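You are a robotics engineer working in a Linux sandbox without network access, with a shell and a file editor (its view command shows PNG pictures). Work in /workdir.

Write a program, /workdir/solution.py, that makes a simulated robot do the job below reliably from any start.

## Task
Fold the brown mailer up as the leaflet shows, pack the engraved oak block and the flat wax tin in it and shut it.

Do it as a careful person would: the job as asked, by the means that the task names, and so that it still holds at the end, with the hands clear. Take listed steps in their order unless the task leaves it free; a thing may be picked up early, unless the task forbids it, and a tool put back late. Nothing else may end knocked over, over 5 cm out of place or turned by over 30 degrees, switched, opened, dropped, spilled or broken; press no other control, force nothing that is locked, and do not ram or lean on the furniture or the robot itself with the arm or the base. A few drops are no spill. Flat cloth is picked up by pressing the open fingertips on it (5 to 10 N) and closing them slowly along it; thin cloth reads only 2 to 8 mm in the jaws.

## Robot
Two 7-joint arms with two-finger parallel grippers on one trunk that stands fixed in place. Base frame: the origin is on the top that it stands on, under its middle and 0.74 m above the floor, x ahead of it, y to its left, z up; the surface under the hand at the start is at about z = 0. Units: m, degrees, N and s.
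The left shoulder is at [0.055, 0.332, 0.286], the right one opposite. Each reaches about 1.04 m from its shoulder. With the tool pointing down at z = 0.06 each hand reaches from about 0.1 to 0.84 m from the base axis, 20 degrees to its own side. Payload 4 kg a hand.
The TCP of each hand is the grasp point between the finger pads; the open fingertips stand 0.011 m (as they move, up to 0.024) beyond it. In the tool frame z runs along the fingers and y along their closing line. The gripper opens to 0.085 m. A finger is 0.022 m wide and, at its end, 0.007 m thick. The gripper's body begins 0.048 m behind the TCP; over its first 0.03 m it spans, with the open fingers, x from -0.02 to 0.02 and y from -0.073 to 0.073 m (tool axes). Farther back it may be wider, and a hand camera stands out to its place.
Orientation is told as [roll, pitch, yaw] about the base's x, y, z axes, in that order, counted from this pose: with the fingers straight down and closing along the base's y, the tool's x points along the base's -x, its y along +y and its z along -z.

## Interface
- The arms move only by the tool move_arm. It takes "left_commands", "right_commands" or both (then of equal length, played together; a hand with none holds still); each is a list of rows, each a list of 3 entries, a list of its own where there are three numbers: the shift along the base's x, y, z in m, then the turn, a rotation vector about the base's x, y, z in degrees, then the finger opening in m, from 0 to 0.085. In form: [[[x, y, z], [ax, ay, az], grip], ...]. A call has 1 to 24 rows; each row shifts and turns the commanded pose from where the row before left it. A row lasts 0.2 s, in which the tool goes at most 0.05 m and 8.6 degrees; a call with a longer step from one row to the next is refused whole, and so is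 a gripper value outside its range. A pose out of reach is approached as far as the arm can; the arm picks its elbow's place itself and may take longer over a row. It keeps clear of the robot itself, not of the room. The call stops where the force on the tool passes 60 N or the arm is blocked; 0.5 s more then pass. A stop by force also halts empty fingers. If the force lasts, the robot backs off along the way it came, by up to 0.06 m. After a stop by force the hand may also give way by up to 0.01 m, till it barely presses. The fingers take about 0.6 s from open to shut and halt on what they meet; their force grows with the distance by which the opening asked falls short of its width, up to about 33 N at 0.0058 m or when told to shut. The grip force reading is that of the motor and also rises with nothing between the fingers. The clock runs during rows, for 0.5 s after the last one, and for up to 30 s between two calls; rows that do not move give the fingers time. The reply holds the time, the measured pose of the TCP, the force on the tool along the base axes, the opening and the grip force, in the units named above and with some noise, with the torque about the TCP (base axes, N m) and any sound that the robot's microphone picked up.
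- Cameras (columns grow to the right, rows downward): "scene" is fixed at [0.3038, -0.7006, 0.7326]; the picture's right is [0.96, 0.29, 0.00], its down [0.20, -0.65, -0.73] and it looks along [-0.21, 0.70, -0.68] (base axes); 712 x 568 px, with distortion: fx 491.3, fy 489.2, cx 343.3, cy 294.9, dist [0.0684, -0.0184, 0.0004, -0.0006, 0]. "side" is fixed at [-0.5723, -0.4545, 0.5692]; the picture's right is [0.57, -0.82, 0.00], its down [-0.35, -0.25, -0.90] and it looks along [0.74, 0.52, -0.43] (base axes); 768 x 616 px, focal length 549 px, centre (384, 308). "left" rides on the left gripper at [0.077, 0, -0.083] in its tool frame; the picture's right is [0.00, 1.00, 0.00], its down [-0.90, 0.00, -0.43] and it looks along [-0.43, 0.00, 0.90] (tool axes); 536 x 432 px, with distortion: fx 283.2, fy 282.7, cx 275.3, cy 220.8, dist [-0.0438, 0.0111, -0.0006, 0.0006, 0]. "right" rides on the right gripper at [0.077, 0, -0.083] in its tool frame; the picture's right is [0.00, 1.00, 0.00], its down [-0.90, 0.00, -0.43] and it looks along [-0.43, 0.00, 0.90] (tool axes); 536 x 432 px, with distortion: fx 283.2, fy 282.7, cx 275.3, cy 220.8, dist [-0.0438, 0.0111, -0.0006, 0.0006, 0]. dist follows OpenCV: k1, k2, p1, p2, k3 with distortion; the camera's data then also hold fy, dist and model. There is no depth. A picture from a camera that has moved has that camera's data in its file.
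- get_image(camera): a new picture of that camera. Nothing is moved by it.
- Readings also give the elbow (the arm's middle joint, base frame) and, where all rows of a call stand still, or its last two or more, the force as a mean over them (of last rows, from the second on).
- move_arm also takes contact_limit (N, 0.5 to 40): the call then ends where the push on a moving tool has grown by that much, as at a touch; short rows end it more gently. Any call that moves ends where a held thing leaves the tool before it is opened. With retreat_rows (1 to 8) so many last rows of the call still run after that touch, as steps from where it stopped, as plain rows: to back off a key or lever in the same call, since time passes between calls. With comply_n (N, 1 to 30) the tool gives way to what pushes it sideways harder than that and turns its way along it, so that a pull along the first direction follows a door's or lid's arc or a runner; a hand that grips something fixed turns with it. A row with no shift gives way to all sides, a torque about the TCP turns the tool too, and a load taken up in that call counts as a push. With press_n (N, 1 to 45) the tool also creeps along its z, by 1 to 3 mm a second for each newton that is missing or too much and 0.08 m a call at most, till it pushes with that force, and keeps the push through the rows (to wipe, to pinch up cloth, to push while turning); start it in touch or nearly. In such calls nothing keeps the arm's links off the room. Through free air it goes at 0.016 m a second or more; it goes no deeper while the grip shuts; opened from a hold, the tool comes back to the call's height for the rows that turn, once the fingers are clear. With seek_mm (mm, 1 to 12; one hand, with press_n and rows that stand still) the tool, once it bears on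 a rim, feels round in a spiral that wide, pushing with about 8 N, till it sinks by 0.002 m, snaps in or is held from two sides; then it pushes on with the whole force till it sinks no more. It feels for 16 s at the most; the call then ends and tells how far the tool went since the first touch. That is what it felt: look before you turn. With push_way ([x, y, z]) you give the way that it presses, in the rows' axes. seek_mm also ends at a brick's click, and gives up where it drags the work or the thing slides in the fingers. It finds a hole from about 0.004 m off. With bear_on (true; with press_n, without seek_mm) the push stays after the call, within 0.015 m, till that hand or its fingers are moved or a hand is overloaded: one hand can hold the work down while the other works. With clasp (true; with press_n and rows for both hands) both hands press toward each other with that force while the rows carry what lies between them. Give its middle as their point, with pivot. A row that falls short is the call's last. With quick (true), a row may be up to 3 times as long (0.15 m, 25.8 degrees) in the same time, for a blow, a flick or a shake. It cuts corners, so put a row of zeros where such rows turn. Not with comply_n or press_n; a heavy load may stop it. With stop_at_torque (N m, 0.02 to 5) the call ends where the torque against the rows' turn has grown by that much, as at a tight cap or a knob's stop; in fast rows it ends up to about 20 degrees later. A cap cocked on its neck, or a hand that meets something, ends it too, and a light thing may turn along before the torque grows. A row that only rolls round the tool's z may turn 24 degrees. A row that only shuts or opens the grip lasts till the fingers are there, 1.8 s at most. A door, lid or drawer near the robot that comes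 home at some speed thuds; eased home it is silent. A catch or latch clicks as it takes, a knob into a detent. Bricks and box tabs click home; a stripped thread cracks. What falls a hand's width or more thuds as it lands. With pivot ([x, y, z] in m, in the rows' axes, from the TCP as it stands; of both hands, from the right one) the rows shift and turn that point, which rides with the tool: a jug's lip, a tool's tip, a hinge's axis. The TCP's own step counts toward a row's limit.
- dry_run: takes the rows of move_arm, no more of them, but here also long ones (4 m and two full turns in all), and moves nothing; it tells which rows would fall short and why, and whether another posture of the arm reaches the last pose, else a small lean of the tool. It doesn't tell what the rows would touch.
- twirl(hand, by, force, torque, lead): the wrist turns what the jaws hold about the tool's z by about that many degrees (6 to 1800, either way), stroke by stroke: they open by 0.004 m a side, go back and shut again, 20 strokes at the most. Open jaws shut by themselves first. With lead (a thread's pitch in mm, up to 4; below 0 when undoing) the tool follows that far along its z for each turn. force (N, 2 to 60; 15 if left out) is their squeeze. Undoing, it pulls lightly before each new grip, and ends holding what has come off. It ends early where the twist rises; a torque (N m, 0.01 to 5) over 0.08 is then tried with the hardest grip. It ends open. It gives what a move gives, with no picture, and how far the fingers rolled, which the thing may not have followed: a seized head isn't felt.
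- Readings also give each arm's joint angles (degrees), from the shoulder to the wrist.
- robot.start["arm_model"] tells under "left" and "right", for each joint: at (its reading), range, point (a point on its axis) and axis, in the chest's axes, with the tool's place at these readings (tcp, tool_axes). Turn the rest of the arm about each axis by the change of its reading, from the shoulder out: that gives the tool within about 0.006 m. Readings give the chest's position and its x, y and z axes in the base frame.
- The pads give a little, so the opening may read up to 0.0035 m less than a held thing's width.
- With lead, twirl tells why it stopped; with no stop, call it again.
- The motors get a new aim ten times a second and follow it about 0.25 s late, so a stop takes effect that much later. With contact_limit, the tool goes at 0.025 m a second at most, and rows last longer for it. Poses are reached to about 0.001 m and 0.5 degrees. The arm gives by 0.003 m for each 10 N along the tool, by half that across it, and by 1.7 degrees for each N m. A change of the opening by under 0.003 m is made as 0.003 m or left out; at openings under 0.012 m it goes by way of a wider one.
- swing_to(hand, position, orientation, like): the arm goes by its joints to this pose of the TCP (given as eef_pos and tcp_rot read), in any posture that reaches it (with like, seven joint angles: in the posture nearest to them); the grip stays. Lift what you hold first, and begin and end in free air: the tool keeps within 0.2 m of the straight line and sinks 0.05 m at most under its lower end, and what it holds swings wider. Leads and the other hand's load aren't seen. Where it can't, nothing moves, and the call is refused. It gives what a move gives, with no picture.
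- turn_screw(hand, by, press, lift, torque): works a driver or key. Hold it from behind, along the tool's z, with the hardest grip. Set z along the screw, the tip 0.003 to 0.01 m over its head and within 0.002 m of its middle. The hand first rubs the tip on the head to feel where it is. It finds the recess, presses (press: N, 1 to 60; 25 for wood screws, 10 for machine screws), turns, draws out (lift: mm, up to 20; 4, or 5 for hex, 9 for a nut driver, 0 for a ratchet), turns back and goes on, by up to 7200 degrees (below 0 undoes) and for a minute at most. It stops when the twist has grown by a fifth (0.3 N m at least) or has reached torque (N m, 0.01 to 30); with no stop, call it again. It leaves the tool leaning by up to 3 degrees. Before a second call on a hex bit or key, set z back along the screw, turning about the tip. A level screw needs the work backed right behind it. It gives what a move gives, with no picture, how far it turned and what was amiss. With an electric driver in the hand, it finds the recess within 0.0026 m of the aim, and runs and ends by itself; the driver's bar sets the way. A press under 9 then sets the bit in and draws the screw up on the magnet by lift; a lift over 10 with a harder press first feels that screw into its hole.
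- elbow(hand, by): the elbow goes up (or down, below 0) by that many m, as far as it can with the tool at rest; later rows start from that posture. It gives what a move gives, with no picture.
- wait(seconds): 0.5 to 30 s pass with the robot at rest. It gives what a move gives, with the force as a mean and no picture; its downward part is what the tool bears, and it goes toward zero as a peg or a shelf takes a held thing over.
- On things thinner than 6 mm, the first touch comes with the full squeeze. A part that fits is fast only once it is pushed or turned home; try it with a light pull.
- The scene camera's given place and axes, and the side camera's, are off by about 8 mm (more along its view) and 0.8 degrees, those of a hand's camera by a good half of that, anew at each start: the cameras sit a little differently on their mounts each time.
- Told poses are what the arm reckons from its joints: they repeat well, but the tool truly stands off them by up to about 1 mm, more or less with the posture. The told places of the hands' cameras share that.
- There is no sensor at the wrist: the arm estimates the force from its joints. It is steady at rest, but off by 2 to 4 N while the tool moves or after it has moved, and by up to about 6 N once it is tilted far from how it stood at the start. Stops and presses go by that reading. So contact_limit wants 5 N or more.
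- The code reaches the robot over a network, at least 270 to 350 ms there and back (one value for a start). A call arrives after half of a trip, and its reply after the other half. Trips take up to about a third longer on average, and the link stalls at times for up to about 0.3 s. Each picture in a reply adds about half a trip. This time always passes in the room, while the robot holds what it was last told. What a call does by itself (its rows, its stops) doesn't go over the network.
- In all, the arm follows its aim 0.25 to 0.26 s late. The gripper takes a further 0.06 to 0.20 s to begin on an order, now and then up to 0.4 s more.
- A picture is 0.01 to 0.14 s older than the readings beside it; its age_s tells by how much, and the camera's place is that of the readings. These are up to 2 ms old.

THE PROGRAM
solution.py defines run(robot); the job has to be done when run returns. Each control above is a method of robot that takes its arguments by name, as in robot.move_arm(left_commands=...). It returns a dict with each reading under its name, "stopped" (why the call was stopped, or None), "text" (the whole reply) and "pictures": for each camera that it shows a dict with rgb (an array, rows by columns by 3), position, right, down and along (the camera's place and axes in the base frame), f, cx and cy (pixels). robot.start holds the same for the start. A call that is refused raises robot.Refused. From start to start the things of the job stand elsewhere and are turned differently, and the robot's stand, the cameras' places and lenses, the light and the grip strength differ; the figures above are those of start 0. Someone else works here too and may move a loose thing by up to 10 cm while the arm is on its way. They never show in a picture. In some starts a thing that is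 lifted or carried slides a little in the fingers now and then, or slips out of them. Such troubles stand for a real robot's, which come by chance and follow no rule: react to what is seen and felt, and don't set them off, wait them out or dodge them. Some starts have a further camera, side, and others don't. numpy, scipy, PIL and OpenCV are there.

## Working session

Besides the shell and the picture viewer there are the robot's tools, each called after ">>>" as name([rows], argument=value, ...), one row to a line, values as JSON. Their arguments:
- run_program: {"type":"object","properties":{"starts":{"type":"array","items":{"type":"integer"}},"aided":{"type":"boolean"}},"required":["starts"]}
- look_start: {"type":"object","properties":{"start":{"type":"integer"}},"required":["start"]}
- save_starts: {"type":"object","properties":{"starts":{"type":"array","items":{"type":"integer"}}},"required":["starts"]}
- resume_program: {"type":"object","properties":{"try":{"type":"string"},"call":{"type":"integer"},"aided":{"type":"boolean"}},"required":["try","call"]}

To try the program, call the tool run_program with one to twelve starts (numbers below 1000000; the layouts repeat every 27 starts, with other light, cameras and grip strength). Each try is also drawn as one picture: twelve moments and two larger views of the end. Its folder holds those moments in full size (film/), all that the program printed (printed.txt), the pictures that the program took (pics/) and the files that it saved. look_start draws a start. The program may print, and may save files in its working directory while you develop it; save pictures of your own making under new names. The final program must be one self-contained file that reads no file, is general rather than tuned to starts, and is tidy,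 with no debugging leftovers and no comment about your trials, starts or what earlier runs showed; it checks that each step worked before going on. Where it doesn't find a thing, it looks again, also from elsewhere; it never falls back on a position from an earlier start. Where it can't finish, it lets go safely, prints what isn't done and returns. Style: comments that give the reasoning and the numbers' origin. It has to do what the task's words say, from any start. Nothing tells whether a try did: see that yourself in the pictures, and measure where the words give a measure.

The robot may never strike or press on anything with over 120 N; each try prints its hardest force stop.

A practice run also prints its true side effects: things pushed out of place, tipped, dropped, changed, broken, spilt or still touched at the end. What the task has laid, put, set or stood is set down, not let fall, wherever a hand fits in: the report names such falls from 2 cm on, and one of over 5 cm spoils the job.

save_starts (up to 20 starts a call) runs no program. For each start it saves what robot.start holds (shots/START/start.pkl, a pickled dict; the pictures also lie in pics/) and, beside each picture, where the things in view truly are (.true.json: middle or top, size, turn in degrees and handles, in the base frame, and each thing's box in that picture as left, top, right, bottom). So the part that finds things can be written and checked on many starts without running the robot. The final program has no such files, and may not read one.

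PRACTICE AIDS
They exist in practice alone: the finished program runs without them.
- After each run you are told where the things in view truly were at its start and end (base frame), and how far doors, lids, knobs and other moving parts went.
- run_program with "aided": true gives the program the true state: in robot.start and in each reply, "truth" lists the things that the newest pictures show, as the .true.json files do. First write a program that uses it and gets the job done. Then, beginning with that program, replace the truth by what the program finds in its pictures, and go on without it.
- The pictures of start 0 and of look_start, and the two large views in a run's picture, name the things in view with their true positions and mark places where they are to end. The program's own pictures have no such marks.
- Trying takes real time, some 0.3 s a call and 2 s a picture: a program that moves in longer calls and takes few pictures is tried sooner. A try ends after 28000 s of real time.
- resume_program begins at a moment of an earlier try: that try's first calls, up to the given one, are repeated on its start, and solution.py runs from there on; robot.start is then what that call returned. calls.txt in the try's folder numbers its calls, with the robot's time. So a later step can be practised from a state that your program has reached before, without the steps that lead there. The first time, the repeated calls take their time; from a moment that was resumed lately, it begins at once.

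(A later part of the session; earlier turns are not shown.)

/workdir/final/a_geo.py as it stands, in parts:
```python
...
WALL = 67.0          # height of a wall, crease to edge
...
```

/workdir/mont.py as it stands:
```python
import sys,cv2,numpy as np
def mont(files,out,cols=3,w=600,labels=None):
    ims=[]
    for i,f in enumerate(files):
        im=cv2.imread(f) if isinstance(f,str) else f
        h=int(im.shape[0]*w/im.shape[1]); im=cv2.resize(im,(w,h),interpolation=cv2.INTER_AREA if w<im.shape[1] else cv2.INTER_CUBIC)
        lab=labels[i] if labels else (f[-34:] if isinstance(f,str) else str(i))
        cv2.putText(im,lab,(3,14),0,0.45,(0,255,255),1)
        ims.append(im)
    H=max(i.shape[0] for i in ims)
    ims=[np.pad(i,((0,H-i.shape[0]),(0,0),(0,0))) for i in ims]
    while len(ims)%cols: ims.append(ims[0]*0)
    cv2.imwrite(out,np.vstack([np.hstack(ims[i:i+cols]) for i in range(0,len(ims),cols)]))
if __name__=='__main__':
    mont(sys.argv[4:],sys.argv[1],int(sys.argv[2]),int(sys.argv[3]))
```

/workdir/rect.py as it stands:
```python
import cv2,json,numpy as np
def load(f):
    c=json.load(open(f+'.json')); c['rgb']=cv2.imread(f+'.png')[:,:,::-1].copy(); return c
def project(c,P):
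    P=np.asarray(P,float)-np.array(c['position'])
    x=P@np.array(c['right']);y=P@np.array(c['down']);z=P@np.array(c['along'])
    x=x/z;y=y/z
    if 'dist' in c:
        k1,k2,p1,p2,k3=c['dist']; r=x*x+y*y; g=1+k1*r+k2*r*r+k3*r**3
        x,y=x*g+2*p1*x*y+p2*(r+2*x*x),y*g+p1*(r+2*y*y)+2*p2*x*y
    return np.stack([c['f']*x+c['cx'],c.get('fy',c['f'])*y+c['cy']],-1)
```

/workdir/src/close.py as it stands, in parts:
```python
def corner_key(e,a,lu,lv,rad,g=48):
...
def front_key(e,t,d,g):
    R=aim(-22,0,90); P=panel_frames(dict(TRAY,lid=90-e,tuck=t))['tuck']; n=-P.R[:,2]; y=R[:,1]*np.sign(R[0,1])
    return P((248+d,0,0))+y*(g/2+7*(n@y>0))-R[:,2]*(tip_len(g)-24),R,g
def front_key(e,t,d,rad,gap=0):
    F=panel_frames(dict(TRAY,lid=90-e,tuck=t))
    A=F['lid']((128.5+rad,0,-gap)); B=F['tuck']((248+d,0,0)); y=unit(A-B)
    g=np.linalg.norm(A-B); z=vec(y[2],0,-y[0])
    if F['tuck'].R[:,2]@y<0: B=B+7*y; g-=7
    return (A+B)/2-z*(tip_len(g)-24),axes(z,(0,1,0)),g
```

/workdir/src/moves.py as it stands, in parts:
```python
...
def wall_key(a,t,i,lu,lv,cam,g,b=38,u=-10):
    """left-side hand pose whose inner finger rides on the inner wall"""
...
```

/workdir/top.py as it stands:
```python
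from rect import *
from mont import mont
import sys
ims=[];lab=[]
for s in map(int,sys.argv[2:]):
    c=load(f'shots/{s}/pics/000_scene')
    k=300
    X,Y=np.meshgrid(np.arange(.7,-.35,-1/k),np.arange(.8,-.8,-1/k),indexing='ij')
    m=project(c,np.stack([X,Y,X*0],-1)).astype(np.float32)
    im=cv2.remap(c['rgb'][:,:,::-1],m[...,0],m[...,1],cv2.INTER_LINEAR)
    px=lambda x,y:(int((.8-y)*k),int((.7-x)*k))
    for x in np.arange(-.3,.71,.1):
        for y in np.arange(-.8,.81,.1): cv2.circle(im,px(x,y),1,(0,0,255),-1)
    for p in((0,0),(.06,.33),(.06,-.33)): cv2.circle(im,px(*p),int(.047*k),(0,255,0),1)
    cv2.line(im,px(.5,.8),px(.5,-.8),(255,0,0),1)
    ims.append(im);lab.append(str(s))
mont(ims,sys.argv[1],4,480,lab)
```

```bash
cd /workdir; for r in 024 038 043 045; do echo "== $r"; sed -n '/^def run/,$p' runs/${r}_start0/solution.py; done; grep -v '^ *[lr] [0-9]' runs/045_start0/printed.txt | cut -c1-150
```

```text
== 024
def run(robot):
    r=Rig(robot); T=Truth(r); M=flat(160,135.8,24); h='left'
    r.sync(h); R=aim(35,0,0)
    r.path(h,M,[((275,0,60),aim(10,0,0)),((235,0,20),aim(22,0,0)),((200,0,12),R)],step=25); st(r,M,h); T('in','scene')
    r.path(h,M,[((180,0,12),),((150,0,26),),((120,0,36),)],step=12); st(r,M,h); T('in','scene')
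    K=[(behind({'back':a},'back',(61.4+52,0),R),) for a in range(55,136,10)]
    r.path(h,M,K[:4],step=12); st(r,M,h); T('85','scene')
    r.path(h,M,K[4:],step=12); st(r,M,h); st(r,M,'right'); robot.wait(seconds=4); T('135','scene')
    r.path(h,M,K[-2:3:-1]+[((120,0,45),),((170,0,45),)],step=15); robot.wait(seconds=1); T('free','scene')
== 038
def run(robot):
  try:
    r=Rig(robot); T=Truth(r); M=T('','scene'); lid=T.ang['lid']
    p,R=wing_grip(lid,0)
    for h,s in SIDE.items():
        r.swing(h,sided(s,(230,200,210),aim(0,0,-90))); r.grip(h,60)
        r.swing(h,M@sided(s,p-48*R[:,2],R)); st(r,M,h)
    both(r,M,[(p,R,60)],step=20); both(r,M,[(p,R,0)]); st(r,M,'left'); st(r,M,'right'); T('pinched','scene')
    both(r,M,[(*wing_grip(lid*(1-a/105),a),0) for a in range(15,106,15)]); r.robot.wait(seconds=3); st(r,M,'left'); st(r,M,'right'); T('rolled','scene')
    both(r,M,[(*wing_grip(0,a),0) for a in(90,75,62)]); p,R=wing_grip(0,62)
    both(r,M,[(p,R,30)]); both(r,M,[(p-50*R[:,2],R,30)]); T('free','scene'); robot.wait(seconds=1)
    R=aim(8,24,75)
    for h,s in SIDE.items():
        r.swing(h,M@sided(s,(45,150,205),R)); st(r,M,h)
    both(r,M,[((45,150,205),R,0),((40,135,157),R,0)]); robot.wait(seconds=.5)
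    both(r,M,[(*clasp_key(90,a,R),0) for a in(60,80,100)],step=8); st(r,M,'left'); st(r,M,'right'); T('clasp','scene')
    for es in((80,70),(60,50),(40,30,24)):
        both(r,M,[(*clasp_key(e,100,aim(np.interp(e,(24,90),(22,8)),24,75)),0) for e in es],step=8); st(r,M,'left'); st(r,M,'right'); T('e%d'%es[-1],'scene')
    robot.wait(seconds=4)
    p,R=clasp_key(24,100,aim(22,24,75)); both(r,M,[(p+(0,25,10),R,0)],step=8); robot.wait(seconds=2); T('released','scene'); T('','left')
  except Exception as e: print('ERR',repr(e)[-700:])
== 043
def run(robot):
  try:
    r=Rig(robot); T=Truth(r); M=short(T,'start')
    r.play({h:[(Frame(r.at[h].R,r.at[h].p+(0,s*70,60)),None)] for h,s in SIDE.items()})
    r.swing('left',Frame(aim(0,0,-60),(290,200,280)))
    R=aim(0,-10,90); r.swing('right',Frame(R,(160,-150,200))); r.swing('right',M@Frame(R,(-66,-55,110))); r.grip('right',40)
    r.go('right',M,(-61.4,-55,35)); r.grip('right',0); st(r,M,'right'); G=M.inverse()@r.at['right']; M=carry(r,'right',G,flat(212,50,0)); short(T,'held')
    p,R=tuck_grip(0,0); r.swing('left',M@Frame(R,p+(0,0,55))); r.grip('left',40); r.go('left',M,p); r.grip('left',0); st(r,M,'left'); short(T,'pinched')
    for K in(((-20,20),(-40,40),(-58,58)),((-62,75),(-62,92),(-62,108))):
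        r.path('left',M,[tuck_grip(*k) for k in K],step=15,swing=6); st(r,M,'left'); st(r,M,'right'); short(T,str(K[-1]))
    robot.wait(seconds=3)
    r.path('left',M,[tuck_grip(*k) for k in((-50,86),(-36,63))]); p,R=tuck_grip(-36,63); r.grip('left',40); r.go('left',M,p-50*R[:,2]); short(T,'free')
    r.go('left',M,(70,30,275)); raise2(r,T,M,90+T.ang['lid'],119.5)
    M=carry(r,'right',G,flat(222,20,0)); r.grip('right',40); r.go('right',M,(-66,-55,110)); r.go('right',M,(-66,-150,160)); M=short(T,'let go'); robot.wait(seconds=.5)
  except Exception as e: print('ERR',repr(e)[-700:])
== 045
def run(robot):
  try:
    r=Rig(robot); T=Truth(r); M=flat(221.8,19.8,0)
    both(r,M,[corner_key(25,97,17,22,91)],step=8); robot.wait(seconds=3); short(T,'down')
    both(r,M,[corner_key(25,84,17,22,91)],step=8)
    both(r,M,[corner_key(e,84,15,22,91) for e in(32,39,46,53,60)],step=3); short(T,'eased')
    p,R,g=corner_key(60,84,15,22,91); both(r,M,[(p+(15,60,15),R,g),(p+(15,80,50),R,g)],step=20); M=short(T,'released'); e=90-T.ang['lid']; t=T.ang['tuck']
    R=aim(12,0,0); r.swing('left',M@Frame(R,(100,0,130))); r.grip('left',80)
    r.path('left',M,[((85,0,45),),((74.5,0,40),)],step=15); st(r,M,'left')
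    p,R,g=front_key(57,t,48,92,4)
    r.swing('right',Frame(aim(0,0,60),(170,-140,220))); r.grip('right',g); r.swing('right',M@Frame(R,p+(0,0,45))); st(r,M,'right'); short(T,'ready'); robot.wait(seconds=.5)
    for K in([(57,t,48,92,4),(47,t,48,92,4)],[(45,70,48,92,4),(44,80,48,92,4)],[(43,92,48,90,4),(42,103,47,84,3),(41,113,46,80,0)],[(32,113,40,78)],[(26,108,34,78),(20,104,28,80)]):
        r.path('right',M,[front_key(*k) for k in K],step=10); st(r,M,'right'); short(T,str(K[-1]))
    p,R,g=front_key(20,104,28,80); r.go('right',M,p+(-8,0,0),g=g+16); r.go('right',M,p+(-8,0,30),step=5); short(T,'free'); robot.wait(seconds=.5)
    r.go('right',M,(-30,0,150),aim(-10,0,90),0); r.go('right',M,(-30,0,69),step=12); st(r,M,'right'); robot.wait(seconds=4); short(T,'pressed')
    r.go('right',M,(-30,0,150)); short(T,'free'); r.go('left',M,(95,0,150)); robot.wait(seconds=10); short(T,'later')
  except Exception as e: print('ERR',repr(e)[-700:])
down [215.7  20. ] 0 {'lid': 59.2, 'wingL': 93.6, 'wingR': 89.2, 'tuck': 53.2, 'front': None, 'back': 91.1}
eased [212.4  20. ] 0 {'lid': 43.6, 'wingL': 88.1, 'wingR': 88.1, 'tuck': 53.2, 'front': None, 'back': 91.1}
released [212.3  20. ] 0 {'lid': 43.6, 'wingL': 88.1, 'wingR': 88.1, 'tuck': 53.2, 'front': None, 'back': 91.1}
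ERR Refused('it found no way there; nothing moved')
```

```bash
cd /workdir; for r in 044 023 022 046; do echo "== $r"; sed -n '/^def run/,$p' runs/${r}_start0/solution.py | head -14; done; grep -v '^ *[lr] [0-9]' runs/044_start0/printed.txt | cut -c1-150 | head -6; grep TRUE runs/022_start0/printed.txt runs/023_start0/printed.txt | cut -c1-170; grep -h ' [lr] [0-9]' runs/032_start0/printed.txt | head -3; grep -h 'heard' -r runs/03*/printed.txt | head
```

```text
== 044
def run(robot):
  try:
    r=Rig(robot); T=Truth(r); M=short(T,'start')
    p,R,g=corner_key(93,60,8,26,84)
    r.go('left',M,(120,150,280))
    r.swing('right',M@sided(-1,(-20,220,215),aim(0,10,0)))
    for h,s in SIDE.items():
        r.swing(h,M@sided(s,p+(8,55,55),R))
    both(r,M,[(p+(8,55,55),R,g),(p+(4,28,10),R,g),(p+(2,4,0),R,g)],step=15)
    both(r,M,[corner_key(90,a,8,26,84) for a in(80,99)],step=8); short(T,'clasp')
    both(r,M,[corner_key(*k) for k in((80,99,8,25,84),(70,99,8,24,84),(60,99,10,23,85),(50,99,12,22,86),(40,99,14,22,87),(28,97,16,22,90))],step=8); short(T,'down'); robot.wait(seconds=2)
    p,R,g=corner_key(28,97,16,22,90); both(r,M,[(p+(0,14,2),R,g),(p+(5,60,25),R,g),(p+(5,80,80),R,g)],step=20); M=short(T,'released'); e=90-T.ang['lid']; t=T.ang['tuck']
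    R=aim(12,0,0); r.swing('left',M@Frame(R,(100,0,130))); r.grip('left',80)
    r.path('left',M,[((85,0,45),),((74.5,0,40),)],step=15); st(r,M,'left')
== 023
def run(robot):
    r=Rig(robot); T=Truth(r); M=flat(160,134.7,24); h='left'
    r.sync(h); r.transit(h,M,(332,0,15),aim(0,0,0),high=40)
    r.go(h,M,(328,0,-1),step=6); 
    def key(a,rad,under,lean=0):
        R=aim(lean,0,0); c=vec(61.4+rad*cosd(a),0,1.5+rad*sind(a))
        return (c+R[:,0]*11+R[:,2]*under,R)
    r.path(h,M,[key(0,245,2.5)],step=5); st(r,M,h); T('0',h)
    K=[key(*x) for x in [(1,245,2.5),(2,245,2.5),(5,244.8,2.7),(10,244,3),(15,242.8,3),(20,241,3),(24,239.5,3),(28,238,3)]]
    r.path(h,M,K[:4],step=12); st(r,M,h); T('10',h)
    r.path(h,M,K[4:],step=12); st(r,M,h); robot.wait(seconds=2); T('28',h)
    r.path(h,M,[key(20,245,3),key(12,252,3),key(6,262,3),key(0,262,0)],step=20); st(r,M,h); T('free',h)
    tab=[(6,246,22),(10,245,22),(20,244,22),(30,243,22),(40,242,22),(50,240,22),(60,238,22),(70,237,22,5),(80,236,22,10),(90,235,22,15),(100,234,22,20)]
    K=[key(*x) for x in tab]
== 022
def run(robot):
    r=Rig(robot); T=Truth(r); M=flat(160,134.7,24); h='left'
    r.sync(h); r.transit(h,M,(332,0,15),aim(0,0,0),high=40)
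    r.go(h,M,(328,0,-.7),step=6); st(r,M,h)
    def key(a,rad,lean,under):
        R=aim(lean,0,0); c=vec(61.4+rad*cosd(a),0,1.5+rad*sind(a))
        return (c+R[:,0]*11+R[:,2]*under,R)
    tab=[(0,246.5,0,2.3),(5,246.3,0,3),(10,246,4,3),(15,245.3,10,3),(20,244.5,16,3),(25,243.5,23,4),(30,242.5,30,8),(35,242,30,16),(40,241,30,24),(47,240,28,27),(55,240,25,27),(65,240,20,27),(75,240,20,27),(85,239,20,27),(95,238,20,27),(102,237,20,27)]
    K=[key(*x) for x in tab]
    for i,j in((0,5),(5,7),(7,10),(10,13),(13,16)):
        r.path(h,M,K[i:j],step=22); st(r,M,h); T(str(tab[j-1][0]),h)
    robot.wait(seconds=3); T('held','scene')
    r.path(h,M,K[14:9:-1]+[((330,0,150),aim(20,0,0))],step=30); robot.wait(seconds=1); T('free','scene')
== 046
def run(robot):
  try:
    r=Rig(robot); T=Truth(r); M=flat(212.3,20,0); t=53
    r.go('left',M,(75,20,40),aim(15,0,0))
    p,R,g=front_key(45,70,48,92,4)
    r.grip('right',g); r.swing('right',M@Frame(R,p+(0,0,50))); st(r,M,'right'); short(T,'ready'); robot.wait(seconds=.5)
    for K in([(45,70,48,92,4)],[(44,80,48,92,4)],[(43,92,48,90,4)],[(42,103,47,84,3),(41,113,46,80,0)],[(32,113,40,78)],[(26,108,34,78),(20,104,28,80)]):
        r.path('right',M,[front_key(*k) for k in K],step=10); st(r,M,'right'); short(T,str(K[-1]))
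    p,R,g=front_key(20,104,28,80); r.go('right',M,p+(-8,0,0),g=g+16); r.go('right',M,p+(-8,0,30),step=5); short(T,'free'); robot.wait(seconds=.5)
    r.go('right',M,(-30,0,150),aim(-10,0,90),0); r.go('right',M,(-30,0,69),step=12); st(r,M,'right'); robot.wait(seconds=4); short(T,'pressed')
    r.go('right',M,(-30,0,150)); short(T,'free'); r.go('left',M,(95,20,150)); robot.wait(seconds=10); short(T,'later')
  except Exception as e: print('ERR',repr(e)[-700:])
start [221.8  19.8] 0 {'lid': -2.7, 'wingL': 59.3, 'wingR': 59.3, 'tuck': 53.2, 'front': 90.0, 'back': 91.0}
clasp [220.4  21. ] 0 {'lid': -2.0, 'wingL': 100.9, 'wingR': 95.3, 'tuck': 53.2, 'front': 90.0, 'back': 90.9}
down [215.8  20. ] 0 {'lid': 55.2, 'wingL': 95.0, 'wingR': 89.3, 'tuck': 53.2, 'front': 90.0, 'back': 91.1}
released [211.4  18.6] 0 {'lid': 19.8, 'wingL': 80.0, 'wingR': 80.0, 'tuck': 53.2, 'front': 90.0, 'back': 91.1}
ready [211.4  18.6] 0 {'lid': 19.8, 'wingL': 80.0, 'wingR': 80.0, 'tuck': 53.2, 'front': 90.0, 'back': 91.1}
(43, 80, 48, 62) [216.6  20. ] 0 {'lid': 49.5, 'wingL': 88.2, 'wingR': 88.2, 'tuck': 64.2, 'front': 90.0, 'back': 90.0}
runs/022_start0/printed.txt:TRUE 20 (array([160. , 135.2]), 24, 'z', 0.002, 'tilt', 0) front=76
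runs/022_start0/printed.txt:TRUE 30 (array([160. , 135.2]), 24, 'z', 0.002, 'tilt', 0) front=76
runs/022_start0/printed.txt:TRUE 47 (array([160. , 135.2]), 24, 'z', 0.002, 'tilt', 0) front=76
runs/022_start0/printed.txt:TRUE 75 (array([160. , 135.2]), 24, 'z', 0.002, 'tilt', 0) front=76
runs/022_start0/printed.txt:TRUE 102 (array([160. , 135.2]), 24, 'z', 0.002, 'tilt', 0) front=76
runs/022_start0/printed.txt:TRUE held (array([160. , 135.2]), 24, 'z', 0.002, 'tilt', 0) front=76
runs/022_start0/printed.txt:TRUE free (array([160. , 135.2]), 24, 'z', 0.002, 'tilt', 0) front=76
runs/023_start0/printed.txt:TRUE 0 (array([160. , 135.2]), 24, 'z', 0.002, 'tilt', 0) front=76
runs/023_start0/printed.txt:TRUE 10 (array([160. , 135.2]), 24, 'z', 0.002, 'tilt', 0) back=5 front=76 lid=6 tuck=1
runs/023_start0/printed.txt:TRUE 28 (array([160. , 135.2]), 24, 'z', 0.002, 'tilt', 0) back=7 front=76 lid=26 tuck=7
runs/023_start0/printed.txt:TRUE free (array([160. , 135.2]), 24, 'z', 0.002, 'tilt', 0) front=76 lid=8
runs/023_start0/printed.txt:TRUE 30 (array([160. , 135.2]), 24, 'z', 0.002, 'tilt', 0) back=10 front=76 lid=25 tuck=4
runs/023_start0/printed.txt:TRUE 60 (array([160. , 135.6]), 24, 'z', 0.002, 'tilt', 0) back=27 front=76 lid=42 tuck=4
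runs/023_start0/printed.txt:TRUE 80 (array([160. , 135.8]), 24, 'z', 0.002, 'tilt', 0) back=43 front=76 lid=50 tuck=4
runs/023_start0/printed.txt:TRUE 100 (array([160. , 135.8]), 24, 'z', 0.002, 'tilt', 0) back=65 front=76 lid=52 tuck=4
runs/023_start0/printed.txt:TRUE held (array([160. , 135.8]), 24, 'z', 0.002, 'tilt', 0) back=65 front=76 lid=52 tuck=4
runs/023_start0/printed.txt:TRUE free (array([160. , 135.8]), 24, 'z', 0.002, 'tilt', 0) back=31 front=76 lid=26 tuck=1
 l 260.6 [ 0.3 97.1 70.5] F [ 0.  -1.  10.5] g 0.0 26 q [76, 25, 22, 124, -16, 34, -43]  ['heard: click, click']
 l 284.8 [-61.3  44.7   6.4] F [ 1.  -0.7  1.3] g 2.9 28 q [88, 31, 22, 140, -46, 16, -115]  
 r 289.7 [ -88.8 -143.8   90.3] F [-0.1 -1.  -0.6] g 0.0 24 q [108, 14, 37, 139, -15, 31, -89]  
 l 260.6 [ 0.3 97.1 70.5] F [ 0.  -1.  10.5] g 0.0 26 q [76, 25, 22, 124, -16, 34, -43]  ['heard: click, click']
 r 360.3 [  0.1 -96.8  70.6] F [ 0.9 -0.7 11.4] g 0.0 23 q [76, 25, 22, 124, -16, 34, -43]  ['heard: click, click']
```

```bash
cd /workdir; head -8 runs/022_start0/printed.txt | cut -c1-150; echo; cut -c1-150 runs/023_start0/printed.txt | grep -v TRUE;  sed -n '/^def run/,$p' runs/023_start0/solution.py | tail -5; echo; cut -c1-170 runs/021_start0/printed.txt; grep -h -i 'contact\|touch' runs/04[89]*/printed.txt | head -3
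```

```text
 l 81.2 [328.5   0.8   0.1] F [ 0.5 -2.1  1.7] g 0.0 q [15, 39, 10, 115, -13, 28, -20]  
 l 83.1 [301.2   0.3  79.6] F [ 0.6 -2.3 -1.8] g 0.0 q [10, 35, 8, 102, -14, 58, -17]  
TRUE 20 (array([160. , 135.2]), 24, 'z', 0.002, 'tilt', 0) front=76
 l 85.3 [272.4   1.9 113.6] F [ 0.3 -2.5 -0.7] g 0.0 q [6, 39, 6, 93, -16, 77, -16] stopped in row 2 (left hand): the arm was blocked (hand on somethi
TRUE 30 (array([160. , 135.2]), 24, 'z', 0.002, 'tilt', 0) front=76
 l 87.6 [222.3  -0.5 147.7] F [-0.6 -1.7 -2. ] g 0.0 q [9, 30, 6, 101, -16, 75, -20]  ['the left wrist leant on something, up to 6 N', 'hardest press 
TRUE 47 (array([160. , 135.2]), 24, 'z', 0.002, 'tilt', 0) front=76
 l 90.4 [124.   -0.2 203.8] F [ 0.5 -2.3 -1.5] g 0.0 q [20, 10, 3, 115, -14, 71, -34]  ['hardest press of base, trunk or arm so far: 67 N', 'stops so 

 l 82.7 [320.3   0.3  -0.1] F [ 4.7 -1.   2.4] g 0.0 q [16, 38, 9, 116, -13, 26, -20]  
 l 85.3 [316.7   0.6  41.4] F [ 5.9 -1.8  0.1] g 0.0 q [18, 32, 12, 116, -12, 32, -22]  
 l 88.4 [287.3   0.7 112.2] F [8.4 0.3 2.2] g 0.0 q [23, 22, 14, 116, -8, 42, -28]  
 l 94.5 [335.4   1.2   1.5] F [ 0.9 -1.1  0.6] g 0.0 q [14, 39, 9, 114, -13, 28, -19]  
 l 97.3 [284.6   0.5 101.8] F [ 2.8 -0.7 -0.1] g 0.0 q [23, 23, 14, 117, -8, 41, -27]  
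 l 99.9 [192.6   0.4 186. ] F [ 2.7 -1.1 -0.2] g 0.0 q [34, 6, 12, 120, -2, 54, -44]  
 l 102.1 [110.5   0.5 210.6] F [ 0.9 -3.1  0. ] g 0.0 q [35, 2, 10, 120, -9, 64, -45]  
 l 104.4 [ 24.2   0.1 207.5] F [-0.3 -1.2  0.2] g 0.0 q [37, 1, 6, 125, -18, 66, -46]  
    K=[key(*x) for x in tab]
    for i,j in((0,4),(4,7),(7,9),(9,11)):
        r.path(h,M,K[i:j],step=22); st(r,M,h); T(str(tab[j-1][0]),h)
    robot.wait(seconds=3); T('held','scene')
    r.path(h,M,K[9:4:-1]+[((300,0,150),aim(0,0,0))],step=30); robot.wait(seconds=1); T('free','scene')

 l 75.9 [320.    0.9  11. ] F [ 5.7 -0.6 -0.4] g 0.0 q [-13, 42, -33, 116, 41, 34, 108]  
TRUE 10 (array([160., 135.]), 24, 'z', 0.002, 'tilt', 0) back=1 front=76 lid=2
 l 79.0 [301.3   0.2  48. ] F [11.1 -1.   2.2] g 0.0 q [-15, 36, -37, 117, 37, 37, 109]  
TRUE 50 (array([147.2, 131.8]), 23, 'z', 0.002, 'tilt', 0) back=2 front=75 lid=10 tuck=7
TRUE free (array([147.2, 131.8]), 23, 'z', 0.002, 'tilt', 0) front=75
 l 86.9 [283.    0.5 103.5] F [-0.2 -1.7 -1.1] g 0.0 q [-20, 30, -45, 116, 29, 46, 114]  
TRUE 30 (array([147.6, 132. ]), 23, 'z', 0.002, 'tilt', 0) front=75
 l 89.5 [191.5   0.7 187.4] F [ 0.3 -1.7 -0.7] g 0.0 q [-27, 12, -57, 119, 13, 55, 119]  
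TRUE 60 (array([147.8, 132. ]), 23, 'z', 0.002, 'tilt', 0) front=75
 l 92.3 [ 79.    0.8 212. ] F [ 0.8  0.2 -1.5] g 0.0 q [-27, -8, -61, 124, -8, 60, 126]  ['left hand out of reach, approached as far as the arm can: row 6 (row 6: the arm
TRUE 97 (array([147.8, 132. ]), 23, 'z', 0.002, 'tilt', 0) front=75
TRUE free (array([147.8, 132. ]), 23, 'z', 0.002, 'tilt', 0) front=75
```

```bash
cd /workdir; python3 - <<'E'
for f in('core','motion','moves','close'): exec(open(f'src/{f}.py').read())
np.set_printoptions(suppress=True,precision=1)
for k in WALL: print(k, wall_key(*k,u=0)[0])
for k in ((93,60,8,26,84),(90,80,8,26,84),(90,99,8,26,84),(80,99,8,25,84),(60,99,10,23,85),(40,99,14,22,87),(25,97,17,22,91),(25,84,17,22,91),(60,84,15,22,91)): print(k,corner_key(*k)[0])
for k in [(45,70,48,92,4),(44,80,48,92,4),(43,92,48,90,4),(42,105,47,84,3),(41,118,46,80,0),(32,118,40,78),(26,114,34,78),(20,108,26,80),(15,104,17,84)]:
    p,R,g=front_key(*k); print(k,p,R[:,2]*10,round(g,1),R[:,1])
E
python3 top.py v/a.png 7 11 3 4 5 10 21 14 
```

```text
(4, 10, 9, 20, 32, 80, 0, 28) [ -9.4 233.    0. ]
(15, 13, 12, 20, 31, 65, 0, 28) [ -9.5 222.4  30.3]
(30, 15, 14, 19, 29, 45, 0, 28) [ -9.2 200.3  61.9]
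(45, 17, 16, 16, 27, 25, 0, 30) [ -0.1 173.3  85.2]
(60, 19, 18, 13, 25, 8, 0, 35) [ -0.1 142.8 103.8]
(75, 21, 20, 10, 25, 0, 0, 40) [ -0.  107.5 112.3]
(90, 23, 22, 6, 25, 0, 20, 44) [ -0.   81.3 104.3]
(91, 34, 32, 6, 25, 0, 50, 45) [-0.3 78.5 79.4]
(91, 46, 44, 6, 25, 0, 66, 45) [-0.7 79.  53.6]
(91, 60, 58, 4, 22, 0, 57, 45) [-0.3 80.6 36.2]
(91, 70, 68, 2, 17, 0, 45, 45) [-0.1 85.7 28.7]
(91, 80, 78, 0, 10, 0, 29, 45) [ 0.  91.9 24.9]
(91, 87, 85, 0, 3, 0, 17, 45) [ 0.  96.7 23.7]
(93, 60, 8, 26, 84) [ 56.9 104.2 158.7]
(90, 80, 8, 26, 84) [ 51.6  90.4 157.4]
(90, 99, 8, 26, 84) [ 51.6  78.8 157.4]
(80, 99, 8, 25, 84) [ 35.2  78.6 150.7]
(60, 99, 10, 23, 85) [ 10.2  78.6 130.4]
(40, 99, 14, 22, 87) [ -4.3  79.4 106.8]
(25, 97, 17, 22, 91) [-10.8  81.4  93.1]
(25, 84, 17, 22, 91) [-10.8  84.2  93.1]
(60, 84, 15, 22, 91) [  8.3  86.4 134.8]
(45, 70, 48, 92, 4) [-33.1   0.  128.5] [  0.5   0.  -10. ] 67.6 [ 1. -0.  0.]
(44, 80, 48, 92, 4) [-31.4   0.  124.1] [ 1.8  0.  -9.8] 64.4 [ 1.  -0.   0.2]
(43, 92, 48, 90, 4) [-27.9   0.  119. ] [ 3.1  0.  -9.5] 61.0 [ 0.9 -0.   0.3]
(42, 105, 47, 84, 3) [-22.4   0.  113.5] [ 3.7  0.  -9.3] 56.1 [ 0.9 -0.   0.4]
(41, 118, 46, 80, 0) [-18.1   0.  109.8] [ 4.2  0.  -9.1] 46.9 [ 0.9 -0.   0.4]
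(32, 118, 40, 78) [-23.    0.   99.4] [ 4.3  0.  -9. ] 44.6 [ 0.9 -0.   0.4]
(26, 114, 34, 78) [-27.4   0.   93.4] [ 3.9  0.  -9.2] 44.1 [ 0.9 -0.   0.4]
(20, 108, 26, 80) [-32.6   0.   88.4] [ 3.3  0.  -9.5] 42.4 [ 0.9 -0.   0.3]
(15, 104, 17, 84) [-37.2   0.   85.7] [ 2.5  0.  -9.7] 37.6 [ 1.  -0.   0.2]
```

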